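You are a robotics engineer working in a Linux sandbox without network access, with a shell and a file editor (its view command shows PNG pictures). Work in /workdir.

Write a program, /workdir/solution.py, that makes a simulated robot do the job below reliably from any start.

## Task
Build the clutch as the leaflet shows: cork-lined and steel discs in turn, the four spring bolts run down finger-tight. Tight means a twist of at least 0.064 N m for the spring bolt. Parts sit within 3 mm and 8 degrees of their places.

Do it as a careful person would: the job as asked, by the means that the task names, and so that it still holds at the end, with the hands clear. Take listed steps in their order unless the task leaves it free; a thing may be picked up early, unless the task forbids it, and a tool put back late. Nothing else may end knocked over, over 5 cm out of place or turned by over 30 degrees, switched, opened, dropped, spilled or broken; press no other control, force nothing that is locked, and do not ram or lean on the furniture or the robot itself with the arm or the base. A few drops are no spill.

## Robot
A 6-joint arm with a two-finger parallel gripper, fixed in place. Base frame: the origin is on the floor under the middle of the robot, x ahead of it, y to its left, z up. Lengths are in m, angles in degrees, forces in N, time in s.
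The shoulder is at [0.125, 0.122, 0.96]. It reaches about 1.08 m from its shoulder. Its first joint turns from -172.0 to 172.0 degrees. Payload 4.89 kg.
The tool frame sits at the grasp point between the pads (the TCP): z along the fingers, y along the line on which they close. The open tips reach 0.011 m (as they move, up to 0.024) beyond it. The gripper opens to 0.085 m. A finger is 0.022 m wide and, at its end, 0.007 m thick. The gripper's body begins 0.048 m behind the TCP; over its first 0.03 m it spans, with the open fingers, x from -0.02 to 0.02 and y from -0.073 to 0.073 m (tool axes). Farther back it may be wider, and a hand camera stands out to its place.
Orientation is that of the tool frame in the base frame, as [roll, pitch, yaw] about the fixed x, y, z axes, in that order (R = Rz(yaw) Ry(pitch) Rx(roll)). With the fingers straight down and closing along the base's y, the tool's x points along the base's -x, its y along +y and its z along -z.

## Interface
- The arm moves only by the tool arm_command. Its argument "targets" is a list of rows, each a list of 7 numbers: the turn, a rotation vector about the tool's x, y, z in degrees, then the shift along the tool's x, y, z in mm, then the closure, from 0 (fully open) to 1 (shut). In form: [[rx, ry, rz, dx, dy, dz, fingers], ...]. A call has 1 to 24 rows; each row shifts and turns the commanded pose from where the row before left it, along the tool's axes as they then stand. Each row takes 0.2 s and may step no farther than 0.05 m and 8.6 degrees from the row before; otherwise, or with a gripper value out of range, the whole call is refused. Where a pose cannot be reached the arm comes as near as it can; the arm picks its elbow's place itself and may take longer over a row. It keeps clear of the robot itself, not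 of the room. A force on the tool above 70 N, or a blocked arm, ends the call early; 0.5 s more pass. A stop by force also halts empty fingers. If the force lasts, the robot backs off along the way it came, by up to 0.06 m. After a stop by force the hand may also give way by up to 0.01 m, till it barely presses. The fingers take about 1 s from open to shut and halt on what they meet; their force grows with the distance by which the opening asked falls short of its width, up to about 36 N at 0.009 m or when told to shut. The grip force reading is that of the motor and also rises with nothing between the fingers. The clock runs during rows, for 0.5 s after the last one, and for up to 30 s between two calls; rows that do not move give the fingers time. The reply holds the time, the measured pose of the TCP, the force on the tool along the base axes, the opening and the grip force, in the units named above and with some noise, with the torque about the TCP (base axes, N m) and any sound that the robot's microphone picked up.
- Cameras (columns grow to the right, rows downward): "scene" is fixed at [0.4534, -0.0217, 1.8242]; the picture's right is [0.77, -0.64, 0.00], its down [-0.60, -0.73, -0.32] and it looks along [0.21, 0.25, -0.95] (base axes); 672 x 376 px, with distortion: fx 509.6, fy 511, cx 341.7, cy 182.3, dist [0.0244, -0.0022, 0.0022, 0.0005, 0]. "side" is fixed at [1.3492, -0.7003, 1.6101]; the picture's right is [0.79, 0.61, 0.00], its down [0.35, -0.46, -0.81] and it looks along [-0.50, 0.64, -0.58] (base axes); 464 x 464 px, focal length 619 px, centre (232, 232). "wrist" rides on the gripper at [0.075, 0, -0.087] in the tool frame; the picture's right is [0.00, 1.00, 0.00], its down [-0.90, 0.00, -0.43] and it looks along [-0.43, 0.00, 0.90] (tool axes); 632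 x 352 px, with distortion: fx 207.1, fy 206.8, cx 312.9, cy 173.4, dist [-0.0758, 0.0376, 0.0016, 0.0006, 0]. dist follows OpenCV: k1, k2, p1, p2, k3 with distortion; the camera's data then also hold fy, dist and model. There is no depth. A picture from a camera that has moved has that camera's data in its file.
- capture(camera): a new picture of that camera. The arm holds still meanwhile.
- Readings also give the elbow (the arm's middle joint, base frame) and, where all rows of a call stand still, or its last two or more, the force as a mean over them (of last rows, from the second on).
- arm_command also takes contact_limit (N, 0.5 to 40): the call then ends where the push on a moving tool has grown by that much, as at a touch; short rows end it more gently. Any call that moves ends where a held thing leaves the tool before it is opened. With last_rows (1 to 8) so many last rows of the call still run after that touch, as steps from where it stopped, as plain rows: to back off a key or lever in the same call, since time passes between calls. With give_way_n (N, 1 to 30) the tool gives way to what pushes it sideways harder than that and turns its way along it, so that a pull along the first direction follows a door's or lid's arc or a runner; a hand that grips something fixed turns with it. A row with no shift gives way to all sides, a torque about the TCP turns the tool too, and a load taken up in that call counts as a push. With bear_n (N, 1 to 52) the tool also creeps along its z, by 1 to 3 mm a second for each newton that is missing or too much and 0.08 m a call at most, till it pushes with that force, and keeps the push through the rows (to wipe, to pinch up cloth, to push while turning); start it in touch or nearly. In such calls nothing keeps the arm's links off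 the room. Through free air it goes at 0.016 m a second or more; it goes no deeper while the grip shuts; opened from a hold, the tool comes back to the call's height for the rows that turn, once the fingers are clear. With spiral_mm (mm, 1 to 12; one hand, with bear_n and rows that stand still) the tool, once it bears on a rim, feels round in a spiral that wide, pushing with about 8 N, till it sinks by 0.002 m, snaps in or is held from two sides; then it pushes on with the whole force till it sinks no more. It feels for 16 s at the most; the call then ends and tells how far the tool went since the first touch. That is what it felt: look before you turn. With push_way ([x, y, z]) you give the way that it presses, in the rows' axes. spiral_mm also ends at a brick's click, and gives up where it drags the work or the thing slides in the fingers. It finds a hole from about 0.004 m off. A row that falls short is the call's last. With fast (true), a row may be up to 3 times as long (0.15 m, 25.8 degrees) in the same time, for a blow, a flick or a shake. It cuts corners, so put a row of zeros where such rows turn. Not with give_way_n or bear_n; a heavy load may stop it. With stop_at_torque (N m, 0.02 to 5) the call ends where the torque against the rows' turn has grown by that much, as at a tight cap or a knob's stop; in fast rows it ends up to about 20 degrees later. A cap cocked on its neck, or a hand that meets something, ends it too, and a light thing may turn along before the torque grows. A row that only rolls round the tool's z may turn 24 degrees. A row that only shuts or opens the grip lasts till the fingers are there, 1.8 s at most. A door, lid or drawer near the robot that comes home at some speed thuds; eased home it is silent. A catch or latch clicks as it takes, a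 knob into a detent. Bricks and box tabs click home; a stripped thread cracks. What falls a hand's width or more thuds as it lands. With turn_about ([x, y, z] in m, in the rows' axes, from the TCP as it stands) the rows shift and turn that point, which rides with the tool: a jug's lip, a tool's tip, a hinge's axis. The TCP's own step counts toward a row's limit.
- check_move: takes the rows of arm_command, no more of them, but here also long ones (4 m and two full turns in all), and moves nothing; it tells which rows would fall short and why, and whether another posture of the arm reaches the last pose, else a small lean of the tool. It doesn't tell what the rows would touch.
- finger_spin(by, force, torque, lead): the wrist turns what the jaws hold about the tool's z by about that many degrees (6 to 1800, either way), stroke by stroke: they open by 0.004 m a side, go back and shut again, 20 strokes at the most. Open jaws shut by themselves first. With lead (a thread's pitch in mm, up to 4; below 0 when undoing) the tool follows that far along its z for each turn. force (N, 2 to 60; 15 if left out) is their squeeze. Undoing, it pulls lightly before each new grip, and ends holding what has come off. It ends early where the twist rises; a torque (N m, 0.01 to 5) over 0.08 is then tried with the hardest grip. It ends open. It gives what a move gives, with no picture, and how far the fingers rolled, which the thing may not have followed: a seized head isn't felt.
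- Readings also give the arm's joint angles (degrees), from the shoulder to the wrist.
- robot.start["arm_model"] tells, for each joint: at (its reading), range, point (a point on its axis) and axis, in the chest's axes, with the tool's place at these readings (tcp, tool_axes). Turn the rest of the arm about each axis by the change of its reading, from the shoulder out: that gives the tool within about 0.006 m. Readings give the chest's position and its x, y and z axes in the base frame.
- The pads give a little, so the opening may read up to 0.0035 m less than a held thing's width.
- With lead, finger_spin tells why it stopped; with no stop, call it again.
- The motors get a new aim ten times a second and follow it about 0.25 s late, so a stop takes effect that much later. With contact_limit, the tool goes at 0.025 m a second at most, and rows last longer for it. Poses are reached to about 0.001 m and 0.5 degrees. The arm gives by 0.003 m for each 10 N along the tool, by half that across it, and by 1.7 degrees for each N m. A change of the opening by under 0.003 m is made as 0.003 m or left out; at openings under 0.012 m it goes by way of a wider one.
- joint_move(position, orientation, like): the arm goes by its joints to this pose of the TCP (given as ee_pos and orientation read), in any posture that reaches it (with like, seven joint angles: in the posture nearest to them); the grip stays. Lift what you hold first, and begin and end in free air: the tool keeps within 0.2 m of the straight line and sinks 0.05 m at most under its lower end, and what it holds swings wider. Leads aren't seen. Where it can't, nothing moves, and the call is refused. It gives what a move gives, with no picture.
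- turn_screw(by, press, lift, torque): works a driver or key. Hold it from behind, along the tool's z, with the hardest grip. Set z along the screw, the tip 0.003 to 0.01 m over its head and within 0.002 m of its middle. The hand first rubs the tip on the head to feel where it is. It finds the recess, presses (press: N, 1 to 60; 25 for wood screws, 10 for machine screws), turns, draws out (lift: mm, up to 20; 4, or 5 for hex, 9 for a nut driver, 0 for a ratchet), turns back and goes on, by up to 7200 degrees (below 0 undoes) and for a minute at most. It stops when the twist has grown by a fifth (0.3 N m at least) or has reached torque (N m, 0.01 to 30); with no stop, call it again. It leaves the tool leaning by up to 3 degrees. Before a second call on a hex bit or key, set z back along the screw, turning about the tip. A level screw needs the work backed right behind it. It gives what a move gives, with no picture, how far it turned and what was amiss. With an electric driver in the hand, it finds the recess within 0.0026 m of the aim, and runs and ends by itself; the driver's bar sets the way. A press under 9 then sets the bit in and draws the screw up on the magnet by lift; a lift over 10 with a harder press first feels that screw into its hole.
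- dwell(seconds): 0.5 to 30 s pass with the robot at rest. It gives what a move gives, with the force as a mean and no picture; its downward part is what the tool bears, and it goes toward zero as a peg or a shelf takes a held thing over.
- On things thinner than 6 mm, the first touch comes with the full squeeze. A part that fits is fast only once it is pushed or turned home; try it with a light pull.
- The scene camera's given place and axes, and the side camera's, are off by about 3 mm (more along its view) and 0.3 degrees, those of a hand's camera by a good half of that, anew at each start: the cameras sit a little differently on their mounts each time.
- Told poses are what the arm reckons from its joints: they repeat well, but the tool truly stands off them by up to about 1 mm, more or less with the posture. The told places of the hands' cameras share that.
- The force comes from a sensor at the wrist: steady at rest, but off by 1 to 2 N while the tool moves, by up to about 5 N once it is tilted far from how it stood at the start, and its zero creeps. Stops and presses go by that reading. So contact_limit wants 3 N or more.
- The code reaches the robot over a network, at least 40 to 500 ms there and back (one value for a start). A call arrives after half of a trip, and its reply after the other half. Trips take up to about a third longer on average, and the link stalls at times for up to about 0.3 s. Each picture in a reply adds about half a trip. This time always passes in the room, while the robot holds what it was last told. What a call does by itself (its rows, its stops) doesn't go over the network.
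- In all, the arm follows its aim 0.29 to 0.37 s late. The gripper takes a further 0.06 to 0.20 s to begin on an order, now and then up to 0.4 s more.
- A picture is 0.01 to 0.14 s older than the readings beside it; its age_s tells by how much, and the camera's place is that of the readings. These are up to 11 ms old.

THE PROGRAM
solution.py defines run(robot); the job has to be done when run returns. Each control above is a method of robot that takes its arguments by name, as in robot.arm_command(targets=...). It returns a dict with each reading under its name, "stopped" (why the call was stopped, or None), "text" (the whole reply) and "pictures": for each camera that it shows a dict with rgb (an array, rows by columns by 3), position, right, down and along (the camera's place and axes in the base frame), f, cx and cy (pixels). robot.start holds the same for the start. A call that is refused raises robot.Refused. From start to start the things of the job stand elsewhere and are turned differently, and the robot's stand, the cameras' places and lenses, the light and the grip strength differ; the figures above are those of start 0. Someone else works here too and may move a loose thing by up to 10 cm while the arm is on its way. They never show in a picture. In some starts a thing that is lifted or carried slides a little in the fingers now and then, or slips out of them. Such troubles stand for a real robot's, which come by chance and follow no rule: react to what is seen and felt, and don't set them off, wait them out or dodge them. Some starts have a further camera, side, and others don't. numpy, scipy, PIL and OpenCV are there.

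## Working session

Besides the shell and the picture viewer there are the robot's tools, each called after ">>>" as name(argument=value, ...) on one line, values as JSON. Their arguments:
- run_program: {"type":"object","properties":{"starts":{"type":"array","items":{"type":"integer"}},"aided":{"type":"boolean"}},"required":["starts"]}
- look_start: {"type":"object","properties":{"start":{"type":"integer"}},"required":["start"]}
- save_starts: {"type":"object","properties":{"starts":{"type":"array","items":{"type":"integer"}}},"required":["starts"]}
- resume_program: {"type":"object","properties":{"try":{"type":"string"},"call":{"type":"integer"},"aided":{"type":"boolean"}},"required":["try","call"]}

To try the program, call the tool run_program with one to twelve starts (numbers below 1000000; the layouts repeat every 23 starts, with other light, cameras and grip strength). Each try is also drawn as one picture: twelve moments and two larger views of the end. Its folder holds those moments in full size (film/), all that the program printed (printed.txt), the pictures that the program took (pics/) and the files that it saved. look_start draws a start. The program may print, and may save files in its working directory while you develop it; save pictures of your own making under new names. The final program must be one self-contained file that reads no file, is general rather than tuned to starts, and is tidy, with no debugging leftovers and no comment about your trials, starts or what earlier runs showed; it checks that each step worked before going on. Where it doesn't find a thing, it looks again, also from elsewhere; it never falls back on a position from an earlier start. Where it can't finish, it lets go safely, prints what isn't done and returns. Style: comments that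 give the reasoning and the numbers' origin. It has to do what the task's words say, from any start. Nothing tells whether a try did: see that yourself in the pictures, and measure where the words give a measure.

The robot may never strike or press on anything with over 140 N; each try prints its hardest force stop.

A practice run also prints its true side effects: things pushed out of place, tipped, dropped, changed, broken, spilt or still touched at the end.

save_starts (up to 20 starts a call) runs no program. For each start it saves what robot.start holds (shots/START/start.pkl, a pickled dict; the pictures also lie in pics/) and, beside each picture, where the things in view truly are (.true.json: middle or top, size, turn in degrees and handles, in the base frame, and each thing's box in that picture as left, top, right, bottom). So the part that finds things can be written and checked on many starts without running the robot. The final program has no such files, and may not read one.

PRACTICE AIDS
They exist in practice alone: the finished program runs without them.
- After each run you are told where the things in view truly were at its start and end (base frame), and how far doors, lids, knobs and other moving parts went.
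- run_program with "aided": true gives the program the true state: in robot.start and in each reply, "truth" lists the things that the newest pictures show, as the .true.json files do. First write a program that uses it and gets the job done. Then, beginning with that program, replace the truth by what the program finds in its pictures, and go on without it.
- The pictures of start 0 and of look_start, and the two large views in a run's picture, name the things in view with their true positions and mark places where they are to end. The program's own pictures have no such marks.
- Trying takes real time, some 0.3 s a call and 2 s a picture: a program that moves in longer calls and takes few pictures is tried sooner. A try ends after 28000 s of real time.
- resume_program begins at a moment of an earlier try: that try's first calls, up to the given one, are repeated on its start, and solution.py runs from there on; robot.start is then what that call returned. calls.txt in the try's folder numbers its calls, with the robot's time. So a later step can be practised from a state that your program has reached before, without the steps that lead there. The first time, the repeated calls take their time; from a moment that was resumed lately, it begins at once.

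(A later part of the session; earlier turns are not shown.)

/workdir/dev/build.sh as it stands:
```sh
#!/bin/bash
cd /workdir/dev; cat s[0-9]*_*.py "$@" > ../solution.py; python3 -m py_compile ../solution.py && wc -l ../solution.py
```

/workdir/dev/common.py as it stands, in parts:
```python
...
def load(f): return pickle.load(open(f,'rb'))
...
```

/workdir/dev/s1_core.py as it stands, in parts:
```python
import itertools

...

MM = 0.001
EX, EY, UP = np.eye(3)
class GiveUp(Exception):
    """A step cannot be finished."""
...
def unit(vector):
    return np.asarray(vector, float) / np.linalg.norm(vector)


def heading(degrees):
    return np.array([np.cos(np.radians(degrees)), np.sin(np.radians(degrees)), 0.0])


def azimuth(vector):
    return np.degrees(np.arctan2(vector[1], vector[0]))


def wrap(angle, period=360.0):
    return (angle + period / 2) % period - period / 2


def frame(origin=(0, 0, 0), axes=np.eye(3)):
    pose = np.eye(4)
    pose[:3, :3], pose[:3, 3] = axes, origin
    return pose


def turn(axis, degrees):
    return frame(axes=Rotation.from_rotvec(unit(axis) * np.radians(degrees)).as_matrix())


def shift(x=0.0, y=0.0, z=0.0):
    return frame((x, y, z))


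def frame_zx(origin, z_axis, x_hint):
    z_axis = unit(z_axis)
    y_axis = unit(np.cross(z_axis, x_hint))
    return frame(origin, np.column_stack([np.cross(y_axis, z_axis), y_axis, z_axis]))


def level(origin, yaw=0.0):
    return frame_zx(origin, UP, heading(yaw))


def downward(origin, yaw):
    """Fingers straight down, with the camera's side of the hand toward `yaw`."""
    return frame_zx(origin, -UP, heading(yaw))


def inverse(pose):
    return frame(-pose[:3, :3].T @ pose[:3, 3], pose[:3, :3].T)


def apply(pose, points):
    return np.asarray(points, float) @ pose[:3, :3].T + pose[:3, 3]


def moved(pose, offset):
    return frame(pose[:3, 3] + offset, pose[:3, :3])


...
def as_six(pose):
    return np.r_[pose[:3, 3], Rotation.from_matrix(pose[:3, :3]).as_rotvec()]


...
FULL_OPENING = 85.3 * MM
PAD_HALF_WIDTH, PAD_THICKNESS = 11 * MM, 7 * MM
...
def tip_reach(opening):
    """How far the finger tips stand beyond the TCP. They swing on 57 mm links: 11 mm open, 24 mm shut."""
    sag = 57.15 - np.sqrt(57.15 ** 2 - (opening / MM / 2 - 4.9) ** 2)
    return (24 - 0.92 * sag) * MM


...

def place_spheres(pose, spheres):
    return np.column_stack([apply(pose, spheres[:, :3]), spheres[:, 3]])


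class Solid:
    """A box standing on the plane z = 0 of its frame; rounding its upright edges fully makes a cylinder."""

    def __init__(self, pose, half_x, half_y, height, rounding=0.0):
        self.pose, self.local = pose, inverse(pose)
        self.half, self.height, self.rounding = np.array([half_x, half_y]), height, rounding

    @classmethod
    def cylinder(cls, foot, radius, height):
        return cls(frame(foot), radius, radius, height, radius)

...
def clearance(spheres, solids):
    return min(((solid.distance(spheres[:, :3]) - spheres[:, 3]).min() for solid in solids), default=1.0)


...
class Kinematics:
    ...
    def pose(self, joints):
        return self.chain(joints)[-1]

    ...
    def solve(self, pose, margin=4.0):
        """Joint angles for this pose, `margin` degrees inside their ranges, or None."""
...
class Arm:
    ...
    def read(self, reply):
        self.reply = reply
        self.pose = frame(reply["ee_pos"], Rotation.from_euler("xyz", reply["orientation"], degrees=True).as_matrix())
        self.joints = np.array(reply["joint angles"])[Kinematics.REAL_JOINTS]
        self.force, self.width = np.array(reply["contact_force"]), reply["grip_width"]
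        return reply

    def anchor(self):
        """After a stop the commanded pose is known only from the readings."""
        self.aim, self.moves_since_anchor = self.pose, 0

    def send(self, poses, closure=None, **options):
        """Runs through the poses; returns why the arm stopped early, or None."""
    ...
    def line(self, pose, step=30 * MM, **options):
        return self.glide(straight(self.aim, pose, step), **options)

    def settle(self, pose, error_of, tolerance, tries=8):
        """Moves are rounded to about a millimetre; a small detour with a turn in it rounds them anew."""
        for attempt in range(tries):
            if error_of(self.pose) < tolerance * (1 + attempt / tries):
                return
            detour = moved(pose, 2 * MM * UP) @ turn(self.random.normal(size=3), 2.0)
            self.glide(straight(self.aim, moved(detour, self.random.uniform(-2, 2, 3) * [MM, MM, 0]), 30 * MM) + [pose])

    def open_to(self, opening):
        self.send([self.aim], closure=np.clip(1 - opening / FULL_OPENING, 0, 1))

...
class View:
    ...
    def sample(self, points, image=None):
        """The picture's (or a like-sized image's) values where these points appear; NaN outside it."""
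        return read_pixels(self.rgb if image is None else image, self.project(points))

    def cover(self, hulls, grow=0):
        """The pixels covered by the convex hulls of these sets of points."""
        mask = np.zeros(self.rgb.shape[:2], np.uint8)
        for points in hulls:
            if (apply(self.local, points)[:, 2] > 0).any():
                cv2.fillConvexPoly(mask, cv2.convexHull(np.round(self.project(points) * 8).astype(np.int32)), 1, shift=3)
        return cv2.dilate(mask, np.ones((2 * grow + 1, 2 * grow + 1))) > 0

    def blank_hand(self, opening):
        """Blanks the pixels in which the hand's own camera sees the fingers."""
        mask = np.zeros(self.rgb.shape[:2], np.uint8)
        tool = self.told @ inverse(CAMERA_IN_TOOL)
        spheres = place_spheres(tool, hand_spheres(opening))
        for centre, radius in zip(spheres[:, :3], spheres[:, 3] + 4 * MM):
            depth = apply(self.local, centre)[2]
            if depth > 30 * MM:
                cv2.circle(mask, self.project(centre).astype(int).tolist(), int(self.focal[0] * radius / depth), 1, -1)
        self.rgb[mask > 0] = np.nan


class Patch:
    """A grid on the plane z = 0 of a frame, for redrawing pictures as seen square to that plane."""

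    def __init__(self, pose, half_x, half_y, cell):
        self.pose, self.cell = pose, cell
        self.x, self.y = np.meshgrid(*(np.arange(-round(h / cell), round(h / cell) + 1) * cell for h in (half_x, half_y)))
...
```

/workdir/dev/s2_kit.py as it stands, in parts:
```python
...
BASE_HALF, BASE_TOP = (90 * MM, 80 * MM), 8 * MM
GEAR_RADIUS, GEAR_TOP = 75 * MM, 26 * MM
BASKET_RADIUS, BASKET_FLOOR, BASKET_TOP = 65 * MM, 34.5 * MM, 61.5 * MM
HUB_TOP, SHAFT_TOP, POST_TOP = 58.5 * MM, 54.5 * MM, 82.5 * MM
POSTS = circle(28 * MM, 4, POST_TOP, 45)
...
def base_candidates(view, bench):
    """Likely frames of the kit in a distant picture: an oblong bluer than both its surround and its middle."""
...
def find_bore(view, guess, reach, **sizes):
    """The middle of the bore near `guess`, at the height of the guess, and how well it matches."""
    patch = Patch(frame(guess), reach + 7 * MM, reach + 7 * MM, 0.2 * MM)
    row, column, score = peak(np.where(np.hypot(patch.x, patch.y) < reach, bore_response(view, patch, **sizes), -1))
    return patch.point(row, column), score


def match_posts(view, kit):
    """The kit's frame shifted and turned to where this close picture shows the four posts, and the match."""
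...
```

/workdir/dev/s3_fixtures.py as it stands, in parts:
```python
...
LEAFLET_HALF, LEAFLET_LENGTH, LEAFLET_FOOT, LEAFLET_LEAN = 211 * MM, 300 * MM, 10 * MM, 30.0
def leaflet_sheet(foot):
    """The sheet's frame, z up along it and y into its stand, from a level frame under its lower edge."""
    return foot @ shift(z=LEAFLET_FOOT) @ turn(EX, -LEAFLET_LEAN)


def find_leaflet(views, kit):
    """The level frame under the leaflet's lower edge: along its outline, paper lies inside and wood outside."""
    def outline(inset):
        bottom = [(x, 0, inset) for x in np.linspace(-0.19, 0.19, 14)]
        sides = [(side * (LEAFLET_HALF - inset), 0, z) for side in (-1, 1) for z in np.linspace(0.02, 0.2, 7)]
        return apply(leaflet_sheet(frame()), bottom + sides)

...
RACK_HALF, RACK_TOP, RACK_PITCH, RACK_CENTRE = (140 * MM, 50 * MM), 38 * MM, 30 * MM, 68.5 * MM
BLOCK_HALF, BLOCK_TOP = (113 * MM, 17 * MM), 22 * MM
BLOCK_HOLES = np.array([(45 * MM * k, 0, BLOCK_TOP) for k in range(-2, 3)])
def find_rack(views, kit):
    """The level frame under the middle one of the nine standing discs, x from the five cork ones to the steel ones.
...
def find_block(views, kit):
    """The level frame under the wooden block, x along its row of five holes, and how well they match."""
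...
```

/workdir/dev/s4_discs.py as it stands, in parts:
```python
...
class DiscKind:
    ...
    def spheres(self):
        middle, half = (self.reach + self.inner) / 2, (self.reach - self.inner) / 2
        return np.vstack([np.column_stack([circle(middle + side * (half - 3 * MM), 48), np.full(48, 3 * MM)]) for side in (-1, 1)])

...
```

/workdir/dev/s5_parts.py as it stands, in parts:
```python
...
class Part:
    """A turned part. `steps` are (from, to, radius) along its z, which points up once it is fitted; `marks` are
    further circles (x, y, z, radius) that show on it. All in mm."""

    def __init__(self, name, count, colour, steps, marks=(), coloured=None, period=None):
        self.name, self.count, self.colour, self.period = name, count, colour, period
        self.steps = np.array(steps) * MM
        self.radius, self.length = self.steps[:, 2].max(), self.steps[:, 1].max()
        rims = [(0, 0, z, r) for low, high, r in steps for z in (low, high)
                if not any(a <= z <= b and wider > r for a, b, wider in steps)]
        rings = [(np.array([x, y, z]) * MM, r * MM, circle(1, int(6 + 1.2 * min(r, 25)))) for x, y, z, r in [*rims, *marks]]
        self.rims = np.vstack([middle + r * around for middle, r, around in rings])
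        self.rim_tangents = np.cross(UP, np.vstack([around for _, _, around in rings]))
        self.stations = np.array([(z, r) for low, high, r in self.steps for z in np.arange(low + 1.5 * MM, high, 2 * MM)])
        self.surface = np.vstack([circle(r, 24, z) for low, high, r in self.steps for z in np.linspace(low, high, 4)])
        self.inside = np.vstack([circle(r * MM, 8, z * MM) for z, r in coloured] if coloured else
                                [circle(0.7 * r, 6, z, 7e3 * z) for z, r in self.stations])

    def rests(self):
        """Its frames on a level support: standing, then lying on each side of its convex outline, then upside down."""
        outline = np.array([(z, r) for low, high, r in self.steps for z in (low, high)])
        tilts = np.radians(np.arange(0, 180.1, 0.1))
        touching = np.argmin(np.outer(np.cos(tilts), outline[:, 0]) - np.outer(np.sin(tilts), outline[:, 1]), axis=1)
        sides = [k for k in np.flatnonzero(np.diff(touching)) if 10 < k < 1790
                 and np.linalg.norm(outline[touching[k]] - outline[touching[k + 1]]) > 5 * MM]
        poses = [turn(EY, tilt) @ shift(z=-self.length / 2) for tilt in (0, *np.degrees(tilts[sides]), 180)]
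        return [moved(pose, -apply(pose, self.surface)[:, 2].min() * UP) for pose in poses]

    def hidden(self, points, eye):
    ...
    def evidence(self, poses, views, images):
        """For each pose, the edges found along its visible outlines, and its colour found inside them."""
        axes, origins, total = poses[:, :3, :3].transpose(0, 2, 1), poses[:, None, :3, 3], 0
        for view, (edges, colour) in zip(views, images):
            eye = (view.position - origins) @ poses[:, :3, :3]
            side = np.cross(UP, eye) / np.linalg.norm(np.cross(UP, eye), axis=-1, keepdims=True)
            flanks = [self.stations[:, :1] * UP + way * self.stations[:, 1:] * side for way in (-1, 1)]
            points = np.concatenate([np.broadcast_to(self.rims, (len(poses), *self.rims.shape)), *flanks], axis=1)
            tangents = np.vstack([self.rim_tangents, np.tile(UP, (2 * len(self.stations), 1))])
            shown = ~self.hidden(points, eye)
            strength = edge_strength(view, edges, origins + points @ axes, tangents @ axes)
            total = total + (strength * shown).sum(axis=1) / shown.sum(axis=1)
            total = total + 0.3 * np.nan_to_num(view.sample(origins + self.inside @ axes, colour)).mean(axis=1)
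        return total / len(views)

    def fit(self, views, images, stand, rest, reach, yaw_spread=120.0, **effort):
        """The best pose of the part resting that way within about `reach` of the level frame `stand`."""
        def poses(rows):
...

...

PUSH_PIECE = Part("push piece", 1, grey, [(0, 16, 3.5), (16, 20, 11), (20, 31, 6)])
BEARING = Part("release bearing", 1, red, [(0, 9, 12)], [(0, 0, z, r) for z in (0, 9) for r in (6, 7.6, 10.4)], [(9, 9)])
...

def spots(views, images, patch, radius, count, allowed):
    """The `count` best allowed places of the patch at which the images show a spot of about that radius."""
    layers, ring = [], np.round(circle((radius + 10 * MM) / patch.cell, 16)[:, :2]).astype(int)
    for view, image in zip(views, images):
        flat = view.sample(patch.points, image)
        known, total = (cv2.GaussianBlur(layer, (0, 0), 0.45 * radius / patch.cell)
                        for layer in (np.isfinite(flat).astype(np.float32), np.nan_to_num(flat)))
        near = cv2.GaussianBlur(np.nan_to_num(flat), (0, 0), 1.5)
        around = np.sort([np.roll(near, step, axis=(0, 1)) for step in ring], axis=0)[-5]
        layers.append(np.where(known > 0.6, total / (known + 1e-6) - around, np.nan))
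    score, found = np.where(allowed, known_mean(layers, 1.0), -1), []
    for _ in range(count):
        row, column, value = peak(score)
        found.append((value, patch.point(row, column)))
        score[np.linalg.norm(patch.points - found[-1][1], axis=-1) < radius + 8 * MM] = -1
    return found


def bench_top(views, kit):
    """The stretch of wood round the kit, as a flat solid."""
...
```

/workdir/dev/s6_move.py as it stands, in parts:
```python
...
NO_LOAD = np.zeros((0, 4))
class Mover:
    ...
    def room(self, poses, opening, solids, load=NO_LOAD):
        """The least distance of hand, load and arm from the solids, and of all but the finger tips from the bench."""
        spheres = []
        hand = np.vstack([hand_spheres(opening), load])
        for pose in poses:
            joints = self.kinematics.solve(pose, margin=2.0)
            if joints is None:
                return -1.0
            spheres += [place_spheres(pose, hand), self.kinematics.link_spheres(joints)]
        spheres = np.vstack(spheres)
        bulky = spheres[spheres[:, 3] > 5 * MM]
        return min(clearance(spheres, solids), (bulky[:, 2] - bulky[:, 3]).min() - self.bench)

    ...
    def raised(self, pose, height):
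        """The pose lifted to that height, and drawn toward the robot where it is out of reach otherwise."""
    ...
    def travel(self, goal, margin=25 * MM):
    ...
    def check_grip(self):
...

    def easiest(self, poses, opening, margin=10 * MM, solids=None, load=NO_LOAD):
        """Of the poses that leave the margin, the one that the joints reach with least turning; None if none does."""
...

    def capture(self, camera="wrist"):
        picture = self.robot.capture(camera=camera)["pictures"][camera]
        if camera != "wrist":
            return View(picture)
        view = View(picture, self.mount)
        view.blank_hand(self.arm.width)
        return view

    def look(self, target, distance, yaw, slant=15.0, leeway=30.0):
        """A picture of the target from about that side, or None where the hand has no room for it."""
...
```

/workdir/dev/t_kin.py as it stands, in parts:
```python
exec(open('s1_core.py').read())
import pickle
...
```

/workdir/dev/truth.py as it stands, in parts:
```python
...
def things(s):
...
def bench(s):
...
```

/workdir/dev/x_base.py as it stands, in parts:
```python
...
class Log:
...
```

```bash
cd /workdir/dev
python3 - <<'E'
s=open('s5_parts.py').read()
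a=s.index('PUSH_PIECE = Part('); b=s.index('def spots(')
s=s[:a]+'''PUSH_PIECE = Part("push piece", grey, [(0, 17.8, 3.4), (17.8, 20, 11), (20, 31, 5.8)], grip=21.5)
BEARING = Part("release bearing", red, [(0, 9, 12)], grip=2.5, coloured=[(9, 9), (0, 9)],
               marks=[(0, 0, z, r) for z in (0, 9) for r in (6, 7.6, 10.4)])
PLATE = Part("pressure plate", grey, [(0, 5, 57.7), (5, 20, 14.8)], grip=10, coloured=[(5, 20), (5, 40), (5, 52)],
             marks=[(x, y, 5, 5.4) for x, y, _ in POSTS / MM], period=90)
SPRING = Part("spring", green, [(0, 26, 8.3)], grip=14, marks=[(0, 0, z, 5.8) for z in (0, 26)])
BOLT = Part("spring bolt", gold, [(0, 16, 2.4), (16, 18, 9), (18, 27, 6)], grip=19.2)


'''+s[b:]
s=s.replace('''    further circles (x, y, z, radius) that show on it. All in mm."""

    def __init__(self, name, count, colour, steps, marks=(), coloured=None, period=None):
        self.name, self.count, self.colour, self.period = name, count, colour, period
''','''    further circles (x, y, z, radius) that show on it; the pads hold its last step down to z = `grip`. All in mm."""

    def __init__(self, name, colour, steps, grip, marks=(), coloured=None, period=None):
        self.name, self.colour, self.grip, self.period = name, colour, grip * MM, period
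''')
s=s.replace('''        self.radius, self.length = self.steps[:, 2].max(), self.steps[:, 1].max()
''','''        self.radius, self.length, self.width = self.steps[:, 2].max(), self.steps[-1, 1], 2 * self.steps[-1, 2]
        self.reversible = len(steps) == 1
''')
s=s.replace('''        return [moved(pose, -apply(pose, self.surface)[:, 2].min() * UP) for pose in poses]
''','''        return [self.resting(pose) for pose in (poses[:2] if self.reversible else poses)]

    def resting(self, pose, height=0.0):
        return moved(pose, (height - apply(pose, self.surface)[:, 2].min()) * UP)

    def middle(self, pose):
        return apply(pose, (0, 0, self.length / 2))

    def solids(self, pose):
        return [Solid(pose @ shift(z=low), r, r, high - low, r) for low, high, r in self.steps]
''')
s=s.replace('''        return total / len(views)

    def fit(self, views, images, stand''','''        return total / len(views)

    def fit(self, views, images, stand''')
open('s5_parts.py','w').write(s)
s=open('s1_core.py').read()
s=s.replace('''        self.rgb[mask > 0] = np.nan
''','''        self.rgb[mask > 0] = np.nan

    def without(self, solids, grow=1):
        """A copy in which these solids are blanked."""
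        other = copy.copy(self)
        other.rgb = np.where(self.cover([solid.corners() for solid in solids], grow)[..., None], np.float32("nan"), self.rgb)
        return other
''').replace('import itertools','import copy\nimport itertools')
s=s.replace('''def place_spheres(''','''def lowest_tip(pose, opening):
    corners = [(x, y * (opening / 2 + PAD_THICKNESS), tip_reach(opening)) for x in (-PAD_HALF_WIDTH, PAD_HALF_WIDTH) for y in (-1, 1)]
    return apply(pose, corners)[:, 2].min()


def place_spheres(''')
open('s1_core.py','w').write(s)
s=open('s6_move.py').read()
s=s.replace('''    def capture(self, camera="wrist"):''','''    def capture(self, camera="wrist", with_hand=False):''').replace('''        view.blank_hand(self.arm.width)
''','''        if not with_hand:
            view.blank_hand(self.arm.width)
''')
open('s6_move.py','w').write(s)
E
cat > s7_survey.py <<'E'


# ---------------------------------------------------------------- finding out where everything stands

class Thing:
    """A loose part, where it was last seen."""

    def __init__(self, part, pose, match=1.0):
        self.part, self.pose, self.match = part, pose, match

    @property
    def middle(self):
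        return self.part.middle(self.pose)

    @property
    def upright(self):
        return self.pose[2, 2] > np.cos(np.radians(12))


class Surveyor(Mover):
    """Finds the kit, what stands round it and the loose parts, and calibrates the hand's camera."""

    def __init__(self, robot):
        super().__init__(robot)
        self.kit = self.leaflet = self.rack = self.block = self.top = None
        self.racked = set(range(-4, 5))
        self.wanted = {PLATE: 1, BEARING: 1, SPRING: 4, BOLT: 4, PUSH_PIECE: 1}  # the plainest to see come first
        self.loose, self.fitted = [], []

    def basket(self):
        foot = self.kit[:3, 3]
        return [Solid.cylinder(foot, GEAR_RADIUS, GEAR_TOP), Solid.cylinder(foot, BASKET_RADIUS, BASKET_TOP),
                *(Solid.cylinder(apply(self.kit, post * (1, 1, 0)), 5 * MM, POST_TOP) for post in POSTS)]

    def surroundings(self):
        """What stands up from the bench and the base, but for the basket."""
        solids = [Solid(leaflet_sheet(self.leaflet) @ shift(y=0.1, z=-0.015), LEAFLET_HALF, 0.1, LEAFLET_LENGTH + 0.015),
                  Solid(self.rack, *RACK_HALF, RACK_TOP)]
        solids += [Solid.cylinder(apply(self.kit, corner), 7.5 * MM, BASE_TOP + 5 * MM) for corner in BASE_SCREWS]
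        solids += [Solid(self.rack @ shift(slot * RACK_PITCH - 4 * MM, 0, RACK_CENTRE) @ turn(EY, 90), *[64 * MM] * 2, 8 * MM, 64 * MM)
                   for slot in self.racked]
        return solids + ([] if self.block is None else [Solid(self.block, *BLOCK_HALF, BLOCK_TOP)])

    def solids(self, but=None):
        if self.rack is None:  # nothing is known yet but that the leaflet is the tallest thing on the bench
            return [Solid(frame((0, 0, self.bench)), 2, 2, 0.265)]
        parts = [solid for thing in self.loose + self.fitted if thing is not but for solid in thing.part.solids(thing.pose)]
        return [Solid(self.kit, *BASE_HALF, BASE_TOP), *self.basket(), *self.surroundings(), *parts]

    def toward_robot(self, point):
        return azimuth(self.kinematics.shoulder - point)

    def find_kit(self):
        """Looks for the blue base from afar, with the arm swung aside where it hides it, and confirms it from above."""
        self.arm.open_to(FULL_OPENING)
        self.arm.line(self.raised(self.arm.aim, self.bench + 0.36))
        home = self.arm.joints
        for aside in (0, 40, -40, 80, -80):
            if aside:
                self.travel(self.kinematics.pose(home + (aside, 0, 0, 0, 0, 0)))
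            views = [self.capture(camera) for camera in self.robot.start["pictures"]]
            guesses = sorted((found for view in views for found in base_candidates(view, self.bench)), key=lambda f: -f[0])
            for _, guess in guesses[:3]:
                above = self.look(guess[:3, 3], 0.45, self.toward_robot(guess[:3, 3]), leeway=90)
                for _, kit in base_candidates(above, self.bench) if above else []:
                    if np.linalg.norm(kit[:3, 3] - guess[:3, 3]) < 0.06:
                        faces_robot = (kit[:3, 3] - self.kinematics.shoulder) @ kit[:3, 1] > 0
                        self.kit = kit if faces_robot else kit @ turn(UP, 180)
                        return above
        raise GiveUp("the clutch basket is nowhere to be seen")

    def survey(self):
        views, scene = [self.find_kit()], self.capture("scene")
        ahead = azimuth(self.kit[:3, 1])
        views += [view for side in (-90, 90) if (view := self.look(apply(self.kit, (0, 0.1, 0)), 0.45, ahead + side, leeway=60))]
        self.leaflet, match = find_leaflet(views + [scene], self.kit)
        if match < 0.15:
            raise GiveUp("the leaflet, which the arm has to keep clear of, is not to be made out")
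        self.rack, match = find_rack(views, self.kit)
        if match < 0.03:
            raise GiveUp("the rack of discs is not to be made out")
        self.calibrate()
        views = self.overview()
        self.top = bench_top(views, self.kit)
        self.block, match = find_block(views, self.kit)
        if match < 0.35:
            raise GiveUp("the block with the holes is not to be made out")
        self.take_stock(views)

    def calibrate(self):
        """Views from all round fix the camera's mount across the tool; near, far and slanting ones fix it along it."""
        views, front = [], azimuth(-self.kit[:3, 1])
        for distance, side, slant in [(0.17, 90, 12), (0.16, 135, 15), (0.17, 45, 40), (0.25, 0, 12), (0.16, 0, 0),
                                      (0.17, -45, 40), (0.17, -90, 12), (0.16, -135, 15)]:
            view = self.look(apply(self.kit, (0, 0, POST_TOP)), distance, front + side, slant)
            if view is not None:
                match, kit = match_posts(view, self.kit)
                if match > 0.6:
                    views.append(view)
                    self.kit = kit
        if len(views) < 4:
            raise GiveUp("the four posts of the hub are not to be made out")
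        self.mount, self.kit, error = calibrate(views, self.kit)
        if error > 0.6:
            raise GiveUp("the pictures of the hub do not agree with each other")
        self.bench = self.kit[2, 3]
        for fixture in (self.leaflet, self.rack):
            fixture[2, 3] = self.bench

    def overview(self, aside=0.0):
        """Pictures of the whole bench from so near that a bolt is some 15 pixels across."""
        front, along = azimuth(-self.kit[:3, 1]) + aside, np.arange(-0.36, 0.37, 0.18)
        places = [(u, -0.1, 12) for u in along] + [(u, 0.12, 20) for u in along[::-1]]
        views = [self.look(apply(self.kit, (u, v, 0)), 0.27, front, slant, leeway=120) for u, v, slant in places]
        return [view for view in views if view is not None]

    def supports(self, point):
        """The heights of what may carry a part near this point."""
        tops = [Solid(self.kit, *BASE_HALF, BASE_TOP), Solid(self.block, *BLOCK_HALF, BLOCK_TOP), Solid(self.rack, *RACK_HALF, RACK_TOP)]
        outside = [top.distance(np.array([*point[:2], self.bench + top.height])) for top in tops]
        return [self.bench] + [self.bench + top.height for top, out in zip(tops, outside) if out < 6 * MM]

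    def recognise(self, part, views, point, reach, **effort):
        """The best fit of the part near the point, of all the ways in which it can rest there."""
        images = [part.images(view, self.kit) for view in views]
        fits = [part.fit(views, images, level((*point[:2], height)), rest, reach, **effort)
                for height in self.supports(point) for rest in part.rests()]
        return Thing(part, *max(fits, key=lambda fit: fit[1]))

    def take_stock(self, views):
        """Finds the parts that are still wanted: spots of their colour, confirmed by their outline."""
        views = [view.without(self.basket() + self.surroundings()) for view in views]
        self.loose = []
        for part, count in self.wanted.items():
            patch = Patch(self.kit @ shift(z=min(part.length / 2, 12 * MM)), 0.55, 0.28, 2 * MM)
            allowed, tried = self.top.distance(patch.points) < -5 * MM, []
            found = spots(views, [part.images(view, self.kit)[1] for view in views], patch, part.radius, count + 4, allowed)
            for strength, point in found if count else []:
                if strength > 0.1 and all(np.linalg.norm((point - thing.middle)[:2]) > 15 * MM for thing in self.loose + tried):
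                    seeing = [view for view in views if np.isfinite(view.sample(point)).all()]
                    seeing.sort(key=lambda view: np.linalg.norm(view.position - point))
                    tried += [self.recognise(part, seeing[:3], point, 12 * MM, count=72, rounds=8)] if seeing else []
            tried.sort(key=lambda thing: -thing.match)
            for thing in tried:
                apart = all(np.linalg.norm(thing.middle - other.middle) > 12 * MM for other in self.loose)
                if thing.match > 0.2 and apart and sum(other.part is part for other in self.loose) < count:
                    self.loose.append(thing)
            if DEBUG: DEBUG(part.name, [(round(t.match, 2), *(apply(inverse(self.kit), t.middle) * 1000).round().astype(int).tolist(), round(np.degrees(np.arccos(t.pose[2, 2])))) for t in tried])
            views = [view.without([solid for thing in self.loose if thing.part is part for solid in part.solids(thing.pose)])
                     for view in views]
E
sed -i 's/^GEAR_RADIUS, GEAR_TOP = /BASE_SCREWS = [(x * 78 * MM, y * 68 * MM, 0) for x in (-1, 1) for y in (-1, 1)]\nGEAR_RADIUS, GEAR_TOP = /' s2_kit.py
sed -i 's/^MM = 0.001/DEBUG = None\nMM = 0.001/' s1_core.py
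cat >> common.py <<'E'
import warnings; warnings.simplefilter('ignore')
def offline(d,cls=None):
    m=(cls or Surveyor).__new__(cls or Surveyor); p=load(sorted(glob.glob(d+'/c*.pkl'))[-1])
    m.kit=p['kit']; m.mount=p['mount']; m.bench=m.kit[2,3]; m.__dict__.update(p['fix']); m.racked=set(range(-4,5)); m.loose=[]; m.fitted=[]
    m.wanted={PLATE: 1, BEARING: 1, SPRING: 4, BOLT: 4, PUSH_PIECE: 1}; return m
E
cat > t_parts.py <<'E'
from common import *
import common; common.DEBUG=lambda *a:print('  ',*a)
for d in sys.argv[1:]:
    m=offline(d); Vs=[view(f) for f in sorted(glob.glob(d+'/*parts.pkl'))]; m.top=bench_top(Vs,m.kit); t=time.time(); print(d)
    m.take_stock(Vs); print(round(time.time()-t))
E
(python3 t_parts.py ../runs/014_start{1,5,9,11} > /tmp/a.txt &  python3 t_parts.py ../runs/014_start{14,18,21,22} > /tmp/b.txt; wait); cat /tmp/a.txt /tmp/b.txt | tr -d ' ' | sed 's/np.float64//g'
```

```text
../runs/014_start1
../runs/014_start14
pressureplate[((0.52),296,165,10,0),((0.09),-561,-208,10,180),((0.03),-12,-193,14,161),((0.03),58,-203,10,180),((0.02),287,-209,14,161)]
releasebearing[((0.55),165,9,4,0)]
spring[((0.55),42,-140,13,0),((0.53),399,33,13,0),((0.47),413,-13,13,0),((0.46),-85,-141,13,0)]
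springbolt[((0.42),289,-30,10,108),((0.4),404,-140,7,68),((0.35),288,-28,10,108),((0.34),147,-76,10,108),((0.33),295,-173,10,108),((0.22),145,-82,14,180)]
pushpiece[((0.54),59,88,15,0),((0.23),-23,-83,12,115),((0.19),-12,-85,20,115),((0.16),-88,1,9,67),((0.0),277,286,9,67)]
10
../runs/014_start18
pressureplate[((0.53),209,37,10,0),((0.09),98,-193,14,161),((0.09),22,-195,14,161),((0.05),-234,-194,14,161),((0.04),-481,-194,14,161)]
releasebearing[((0.39),-143,-117,4,0),((0.15),-89,70,12,90)]
spring[((0.56),78,-135,13,0),((0.55),263,-139,13,0),((0.53),261,146,13,0),((0.5),8,-147,13,0)]
springbolt[((0.38),314,-74,10,108),((0.35),176,-139,10,108),((0.33),356,133,10,108),((0.31),300,258,7,68),((0.3),299,259,7,68),((0.29),315,-75,10,108),((0.13),328,0,7,68)]
pushpiece[((0.48),82,-88,15,0),((0.17),-88,6,9,67),((0.14),89,68,9,67),((0.14),-31,76,20,115),((0.13),-88,65,12,115)]
10
../runs/014_start21
pressureplate[((0.46),281,228,10,0),((0.06),-18,-192,14,161),((0.06),-474,-202,14,161),((0.05),171,-195,10,180),((0.04),57,-192,14,161)]
releasebearing[((0.54),213,54,4,0)]
spring[((0.57),413,-19,13,0),((0.55),138,-85,13,0),((0.54),-58,-134,13,0),((0.49),427,116,13,0),((0.44),413,-19,13,0),((0.31),411,-19,8,90)]
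springbolt[((0.43),187,-28,10,108),((0.41),157,31,10,108),((0.4),143,-25,10,108),((0.36),234,-70,10,108)]
pushpiece[((0.48),307,30,15,0),((0.18),-87,7,9,67),((0.18),-281,289,9,67),((0.16),88,67,9,67),((0.15),87,6,9,67)]
9
../runs/014_start22
pressureplate[((0.57),225,-41,10,0),((0.05),33,-202,10,180),((0.04),291,-210,14,161),((0.03),-480,-211,14,161),((0.02),-285,-195,14,161)]
releasebearing[((0.43),385,12,4,0),((0.34),385,13,4,0)]
spring[((0.53),78,-110,13,0),((0.53),15,-151,13,0),((0.53),-57,-136,13,0),((0.53),-57,-136,13,0),((0.52),422,91,13,0),((0.52),422,92,13,0)]
springbolt[((0.43),260,-166,10,108),((0.35),151,-160,10,108),((0.32),260,-168,10,108),((0.27),375,32,7,68),((0.23),67,-62,14,180)]
pushpiece[((0.44),338,132,15,0),((0.16),-87,1,9,67),((0.14),91,65,9,67),((0.04),-264,258,9,67),((0.01),276,258,9,67)]
9Traceback (most recent call last):
  File "/workdir/dev/t_parts.py", line 5, in <module>
    m.take_stock(Vs); print(round(time.time()-t))
    ~~~~~~~~~~~~^^^^
  File "/workdir/dev/s7_survey.py", line 148, in take_stock
    if DEBUG: DEBUG(part.name, [(round(t.match, 2), *(apply(inverse(self.kit), t.middle) * 1000).round().astype(int).tolist(), round(np.degrees(np.arccos(t.pose[2, 2])))) for t in tried])
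                                                                                                                               ~~~~~^^^^^^^^^^^^^^^^^^^^^^^^^^^^^^^^^^^^^
ValueError: cannot convert float NaN to integer
```

```bash
cd /workdir/dev; cat > t_a.py <<'E'
from common import *
d='../runs/014_start1'; m=offline(d); Vs=[view(f) for f in sorted(glob.glob(d+'/*parts.pkl'))]; m.top=bench_top(Vs,m.kit)
Vs=[V.without(m.basket()+m.surroundings()) for V in Vs]; part=PLATE
patch = Patch(m.kit @ shift(z=.01), 0.55, 0.28, 2 * MM)
for s,p in spots(Vs,[part.images(v,m.kit)[1] for v in Vs],patch,part.radius,5,m.top.distance(patch.points)<-.005):
    seeing=[v for v in Vs if np.isfinite(v.sample(p)).all()]; print(s,p,len(seeing),m.supports(p))
    T=m.recognise(part,seeing[:3],p,.012,count=72,rounds=8); print(T.match,T.pose[2,2])
E
python3 t_a.py
```

```text
0.7584299246470133 [0.9213 0.1023 0.7598] 5 [np.float64(0.7497948889247482)]
0.43157219467832686 1.0
0.4729217290878296 [ 0.6952 -0.0533  0.7598] 3 [np.float64(0.7497948889247482)]
0.07731238772104447 -1.0000000000000004
0.45700740814208984 [0.3034 0.3395 0.7598] 2 [np.float64(0.7497948889247482)]
0.07210875866696925 1.0
0.4483695328235626 [0.5511 0.0912 0.7598] 3 [np.float64(0.7497948889247482)]
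0.060898961105545955 1.0
0.4378063380718231 [0.4763 0.1755 0.7598] 4 [np.float64(0.7497948889247482)]
0.04968646735836957 -0.9438009515832295
```

```bash
cd /workdir/dev; python3 - <<'E'
s=open('s7_survey.py').read()
s=s.replace("round(np.degrees(np.arccos(t.pose[2, 2])))","round(np.degrees(np.arccos(np.clip(t.pose[2, 2], -1, 1))))").replace("(round(t.match, 2),","(round(float(t.match), 2),")
open('s7_survey.py','w').write(s)
s=open('s6_move.py').read()
s=s.replace('''        """The least distance of hand, load and arm from the solids, and of all but the finger tips from the bench."""''','''        """The least distance of hand, load and arm from the solids and the bench; small spheres may go 6 mm lower."""''')
s=s.replace('''        bulky = spheres[spheres[:, 3] > 5 * MM]
        return min(clearance(spheres, solids), (bulky[:, 2] - bulky[:, 3]).min() - self.bench)''','''        heights = spheres[:, 2] - spheres[:, 3] + 6 * MM * (spheres[:, 3] < 5 * MM) - self.bench
        return min(clearance(spheres, solids), heights.min())''')
open('s6_move.py','w').write(s)
s=open('s1_core.py').read()
s=s.replace('''    return min(((solid.distance(spheres[:, :3]) - spheres[:, 3]).min() for solid in solids), default=1.0)''',
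'''    """The least gap between the spheres and the solids, up to 0.05 m."""
    low, high = (spheres[:, :3] - spheres[:, 3:]).min(axis=0) - 0.05, (spheres[:, :3] + spheres[:, 3:]).max(axis=0) + 0.05
    near = [solid for solid in solids if (solid.bounds[0] < high).all() and (solid.bounds[1] > low).all()]
    return min([0.05] + [(solid.distance(spheres[:, :3]) - spheres[:, 3]).min() for solid in near])''')
s=s.replace('''height, rounding

    @classmethod''','''height, rounding
        self.bounds = self.corners().min(axis=0), self.corners().max(axis=0)

    @classmethod''')
open('s1_core.py','w').write(s)
E
cat > s8_handle.py <<'E'


# ---------------------------------------------------------------- taking and placing small parts

def pads_at(point, width):
    """The tool pose at which the middle of the pads' front edge is at this frame's origin, fingers along its -z."""
    return point @ downward((0, 0, 0), 0) @ shift(z=-tip_reach(width))


def sideways(pose, goal):
    return np.linalg.norm((pose - goal)[:2, 3])


class Handler(Surveyor):
    """Picks small parts up, sets them down and puts them into or onto something."""

    def __init__(self, robot):
        super().__init__(robot)
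        self.held = None  # the part in the fingers, with its pose in the tool frame

    def close_views(self, point, solids):
        """One picture from above and two aslant, from sides on which nothing is in the way."""
        views, yaws = [self.look(point, 0.16, self.toward_robot(point), 5, leeway=180)], []
        for turned in sorted(range(-180, 180, 20), key=lambda angle: abs(abs(angle) - 50)):
            yaw = self.toward_robot(point) + turned
            sight = point + np.outer(np.arange(0.012, 0.16, 0.004), np.cos(np.radians(35)) * UP + np.sin(np.radians(35)) * heading(yaw))
            free = clearance(np.column_stack([sight, np.zeros(len(sight))]), solids) > 3 * MM
            if free and len(yaws) < 2 and all(abs(wrap(yaw - other)) > 70 for other in yaws):
                views.append(self.look(point, 0.16, yaw, 35, leeway=0))
                yaws += [] if views[-1] is None else [yaw]
        return [view for view in views if view is not None]

    def inspect(self, thing):
        """Measures the thing's pose from close by; tells whether it is still there."""
        views = self.close_views(thing.middle, self.solids(but=thing))
        behind = [solid for solid in self.basket() + self.surroundings() if solid.bounds[1][2] > thing.middle[2] + 5 * MM]
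        views = [view.without([solid for solid in behind if self.hides(solid, view, thing.middle)]) for view in views]
        if not views:
            return False
        seen = self.recognise(thing.part, views, thing.middle, 14 * MM, count=150, rounds=12)
        each = [thing.part.evidence(seen.pose[None], [view], [thing.part.images(view, self.kit)])[0] for view in views]
        if DEBUG: DEBUG('inspect', thing.part.name, np.round(each, 2), (apply(inverse(self.kit), seen.middle) * 1000).round(1), round(seen.pose[2, 2], 2))
        thing.pose = seen.pose
        return seen.match > 0.27 and min(each) > 0.1

    @staticmethod
    def hides(solid, view, point):
        return solid.distance(np.linspace(point + 15 * MM * unit(view.position - point), view.position, 60)).min() < 8 * MM

    def find(self, part):
        """A loose part of this kind, measured from close by. Things get moved and dropped, so the list may be stale."""
        for aside in (0, 60, -60, None):
            candidates = [thing for thing in self.loose if thing.part is part]
            candidates.sort(key=lambda thing: (-thing.match < -0.99, clearance(np.r_[thing.middle + 5 * MM * UP, 0][None], self.solids(but=thing))))
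            if candidates and (self.inspect(candidates[-1]) or self.inspect(candidates[-1])):
                return candidates[-1]
            if aside is not None:
                self.take_stock(self.overview(aside))
        raise GiveUp(f"no {part.name} is to be found")

    def roomiest(self, grasps, thing, usable=lambda grasp: True):
        """The first of these (tool pose, width) that leaves the fingers 5 mm of room, else the best; with its opening."""
        floor = apply(thing.pose, thing.part.surface)[:, 2].min()
        solids = [solid for solid in self.solids(but=thing) if solid.bounds[1][2] > floor + 2 * MM]
        best = (0.5 * MM, None)
        for tool, width in grasps:
            if lowest_tip(tool, width) < floor + 0.8 * MM or self.kinematics.solve(tool) is None:
                continue
            for gap in (4 * MM, 2 * MM):
                way = [tool, tool @ shift(z=-0.015), tool @ shift(z=-0.035), moved(tool, 0.025 * UP)]
                room = min(self.room(way, width + 2 * gap, solids), gap + 1 * MM)
                if room > best[0] + 0.2 * MM and usable(tool):
                    best = room, (tool, width, width + 2 * gap)
            if best[0] > 4.7 * MM:
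                break
        return best[1]

    def head_grasps(self, thing):
        """Grasps on the part's last step with the pads upright, those nearest to its axis first."""
        part, poses = thing.part, [thing.pose]
        if part.reversible and not thing.upright:
            poses.append(thing.pose @ shift(z=part.length) @ turn(EY, 180))
        yaws = np.arange(0, 360, (part.period or 15) if thing.upright else 180)
        for lean in range(0, 31, 10) if thing.upright else range(10, 51, 5):
            slope = np.tan(np.radians(lean))
            for higher in (0, 1 * MM, 2 * MM):
                grasps = [(pose, pads_at(pose @ turn(UP, yaw) @ shift(z=part.grip + 7.5 * MM * slope) @ turn(EY, way * lean), part.width))
                          for pose in poses for yaw in yaws for way in ((1, -1) if lean else (1,))]
                grasps = [(pose, moved(tool, higher * UP), joints) for pose, tool in grasps if (joints := self.kinematics.solve(tool)) is not None]
                for pose, tool, _ in sorted(grasps, key=lambda grasp: abs(grasp[2][5] - self.arm.joints[5])):
                    yield tool, part.width

    def take(self, thing, tool, width, opening):
        """Closes the fingers on the thing and lifts it; tells whether they hold it."""
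        arm, start = self.arm, tool @ shift(z=-0.035)
        arm.open_to(opening)
        self.travel(start)
        arm.settle(start, lambda pose: np.abs((inverse(tool) @ pose @ shift(z=0.035))[:2, 3]).max(), 0.5 * MM)
        view = self.capture(with_hand=True)
        there = thing.part.evidence(thing.pose[None], [view], [thing.part.images(view, self.kit)])[0]
        stopped = arm.line(tool, step=6 * MM, contact_limit=4)
        if not stopped:
            arm.open_to(0)
        if DEBUG: DEBUG('take', thing.part.name, 'there', round(there, 2), stopped, 'width', round(width * 1000, 1), arm.width, 'err', (as_six(inverse(tool) @ arm.pose) * 1000).round(1))
        if stopped or not -4.5 * MM < arm.width - width < 2 * MM:
            arm.open_to(opening)
            arm.line(start, step=8 * MM)
            return False
        hold = inverse(arm.pose) @ thing.pose
        if thing.part.reversible and hold[2, 2] > 0:
            hold = hold @ shift(z=thing.part.length) @ turn(EY, 180)
        if abs(hold[1, 2]) < 0.3:  # the pads have centred it and turned its axis parallel to themselves
            hold = frame_zx(hold[:3, 3] * (1, 0, 1), hold[:3, 2] * (1, 0, 1), hold[:3, 0])
        self.loose.remove(thing)
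        self.held, arm.holding = Thing(thing.part, hold), True
        points = apply(hold, thing.part.surface[::3])
        self.load = np.column_stack([points, np.full(len(points), 1 * MM)])
        arm.line(moved(arm.aim, 0.025 * UP), step=8 * MM)
        self.check_grip()
        return True

    def let_go(self, gap=4 * MM, back=0.035):
        arm = self.arm
        arm.open_to(arm.width + 2 * gap + 1 * MM)
        self.held, self.load, arm.holding = None, NO_LOAD, False
        arm.line(arm.aim @ shift(z=-back), step=8 * MM)

    def placing(self, poses, hold, width, lift):
        """The tool pose that brings a part held so to one of these poses, with room for the opened fingers."""
        tools = [pose @ inverse(hold) for pose in poses]
        tools = [tool for tool in tools if self.kinematics.solve(moved(tool, lift * UP)) is not None]
        for margin in (5 * MM, 1 * MM):
            tool = self.easiest(tools, width + 9 * MM, margin)
            if tool is not None:
                return tool
        return None

    def press_down(self, force, rows=2, **options):
        return self.arm.send([self.arm.aim] * rows, bear_n=force, push_way=(-self.arm.aim[2, :3]).tolist(), **options)

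    def insert(self, goal, depth):
        """Lowers the held part onto or into its seat, which it enters by `depth`; returns how far short it stays."""
        arm, above = self.arm, moved(goal, (depth + 6 * MM) * UP)
        self.travel(above, 12 * MM)
        tip = self.held.pose
        arm.settle(above, lambda pose: sideways(pose @ tip, goal @ tip), 0.3 * MM)
        self.capture(with_hand=True)
        stopped = arm.line(moved(goal, -4 * MM * UP), step=3 * MM, contact_limit=4)
        self.check_grip()
        short = arm.pose[2, 3] - goal[2, 3]
        if DEBUG: DEBUG('insert', self.held.part.name, stopped, (((arm.pose @ tip - goal @ tip)[:3, 3]) * 1000).round(1), arm.force)
        self.capture(with_hand=True)
        if short > 2.5 * MM:
            stopped = self.press_down(10, spiral_mm=3)
            arm.anchor()
            if DEBUG: DEBUG(' spiral', stopped, (((arm.pose @ tip - goal @ tip)[:3, 3]) * 1000).round(1), arm.force, arm.reply['text'].split('\n')[0][:200])
            self.capture(with_hand=True)
        self.check_grip()
        return arm.pose[2, 3] - goal[2, 3]

    def free_spots(self, near):
        """Places on the bare bench with 5 cm of room all round, the nearest first."""
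        points = Patch(self.kit, 0.5, 0.25, 0.03).points.reshape(-1, 3)
        room = np.min([solid.distance(points + 4 * MM * UP) for solid in self.solids()] + [-self.top.distance(points)], axis=0)
        points = points[(room > 0.05) & (np.linalg.norm(points - self.kinematics.shoulder, axis=1) < 0.9)]
        return points[np.argsort(np.linalg.norm(points - near, axis=1))]

    def bring_out(self, thing):
        """Lays a part that cannot be taken by its head where, and so that, it can."""
        part = thing.part
        rest = part.rests()[1]
        loose, self.loose = self.loose, [other for other in self.loose if other is not thing]
        places = (Thing(part, level(spot, self.toward_robot(spot) + turned) @ rest)
                  for spot in self.free_spots(thing.middle) for turned in (0, 45, -45, 90, -90))
        place = next((place for place in places if all(
            self.roomiest(itertools.islice(self.head_grasps(trial), 12), trial) for trial in
            (Thing(part, level(place.middle, 0) @ turn(UP, off) @ inverse(level(place.middle, 0)) @ place.pose) for off in (0, -25, 25)))), None)
        self.loose = loose
        if place is None:
            raise GiveUp(f"there is no free place to lay the {part.name} on")
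        low, high, radius = part.steps[np.argmax(part.steps[:, 2])]
        grasps = [(pads_at(level(apply(thing.pose, (0, 0, (low + high) / 2)), azimuth(thing.pose[:3, 2]) + yaw)
                           @ turn(EY, lean if yaw == 0 else -lean) @ shift(z=-3.5 * MM), 2 * radius), 2 * radius)
                  for lean in (-15, -5, -20, 0) for yaw in (0, 180)]

        def laying(tool):
            for less in (0, 8, 14):
                pose = moved(part.resting(place.pose @ turn(EY, less), self.bench), 0.5 * MM * UP)
                goal = pose @ inverse(thing.pose) @ tool
                if lowest_tip(goal, 2 * radius) > self.bench + 0.8 * MM and self.room([goal, moved(goal, 0.025 * UP)], 0.03, self.solids(but=thing)) > 3 * MM:
                    return pose
            return None

        grasp = self.roomiest(grasps, thing, lambda tool: laying(tool) is not None)
        if grasp is None:
            raise GiveUp(f"the fingers have no room at the {part.name}")
        pose = laying(grasp[0])
        if self.take(thing, *grasp):
            goal = pose @ inverse(self.held.pose)
            self.travel(moved(goal, 0.02 * UP), 12 * MM)
            self.arm.line(goal, step=4 * MM, contact_limit=4)
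            self.let_go()
            self.loose.append(place)
E
cat > x_small.py <<'E'

def run(robot):
    global DEBUG
    out=open('out.txt','w',buffering=1); DEBUG=lambda *a: print(*a,file=out)
    np.set_printoptions(suppress=True,precision=2)
    try: go(robot)
    except (GiveUp,Lost) as e: print('END',repr(e))
def tr(L,m,name):
    m.capture('scene')
    for t in L.truth:
        q=apply(inverse(m.kit),t['centre'])*1000
        if name in t['name'] and np.hypot(*q[:2])<60: DEBUG('  truth',t['name'],q.round(1),t['tilt'],round(t['yaw']-azimuth(m.kit[:3,0])))
def stand(L,m,thing,hole):
    a=m.arm; P=thing.part
    def seats(p): return [level(p-P.steps[0,1]*UP,y) for y in range(0,360,15)]
    p=apply(m.block,hole)
    g=m.roomiest(m.head_grasps(thing),thing,lambda tool:m.placing(seats(p),inverse(tool)@thing.pose,P.width,.025) is not None)
    if g is None: return m.bring_out(thing)
    V=m.look(p,.15,m.toward_robot(p),3,leeway=180); p,sc=find_bore(V,p,5*MM,radius=3*MM,rim=7*MM); DEBUG('hole',sc,apply(inverse(m.kit),p)*1000)
    if not m.take(thing,*g): return
    goal=m.placing(seats(p),m.held.pose,P.width,.025)
    short=m.insert(goal,P.steps[0,1]); m.let_go()
    m.loose.append(Thing(P,seats(p)[0])); return m.loose[-1]
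def go(robot):
    L=Log(robot); m=L.job=Handler(L); a=m.arm; L.tag='find'
    m.survey(); kit=m.kit
    jobs=[(PUSH_PIECE,(0,0,SHAFT_TOP-.0178),.0178),(BEARING,(0,0,.0567),.011),(PLATE,(0,0,.0575),.025)]+[(SPRING,(x,y,.0625),.02) for x,y,_ in POSTS]+[(BOLT,(x,y,POST_TOP-.004),.011) for x,y,_ in POSTS]
    for n,(P,seat,depth) in enumerate(jobs):
        L.tag=f"{P.name.split()[-1]}{n}"; DEBUG('==',L.tag,L.n)
        seats=[kit@level(seat,y) for y in range(0,360,P.period or 15)]
        for attempt in range(5):
            try:
                t=m.find(P)
                if not t.upright:
                    t=stand(L,m,t,BLOCK_HOLES[4 if P is PUSH_PIECE else 2])
                    if t is None: continue
                g=m.roomiest(m.head_grasps(t),t,lambda tool:m.placing(seats,inverse(tool)@t.pose,P.width,.03) is not None)
                if g is None: raise GiveUp('no grasp')
                if not m.take(t,*g): continue
                goal=m.placing(seats,m.held.pose,P.width,.03)
                short=m.insert(goal,depth); pose=a.pose@m.held.pose
                if P is BOLT:
                    a.holding=False; m.load=NO_LOAD
                    for k in range(8):
                        r=a.read(L.finger_spin(by=1800,torque=0.1,lead=0.8)); a.anchor(); a.closure=1-a.width/FULL_OPENING
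                        DEBUG(' spin',(apply(inverse(kit),a.pose[:3,3])*1000).round(1),r['stopped'],r['text'].split('\n')[0][:250])
                        if r['stopped']: break
                    a.line(a.aim@shift(z=-.035))
                else: m.let_go()
                m.fitted.append(Thing(P,pose)); m.wanted[P]-=1; tr(L,m,P.name.split()[-1])
                break
            except Lost:
                DEBUG('LOST',a.reply['text'][:100]); m.held,m.load,a.holding=None,NO_LOAD,False
        else: raise GiveUp('attempts')
    m.look(apply(kit,(0,0,.08)),.17,azimuth(-kit[:3,1]),40)
E
./build.sh x_base.py x_small.py
```

```text
1465 ../solution.py
```

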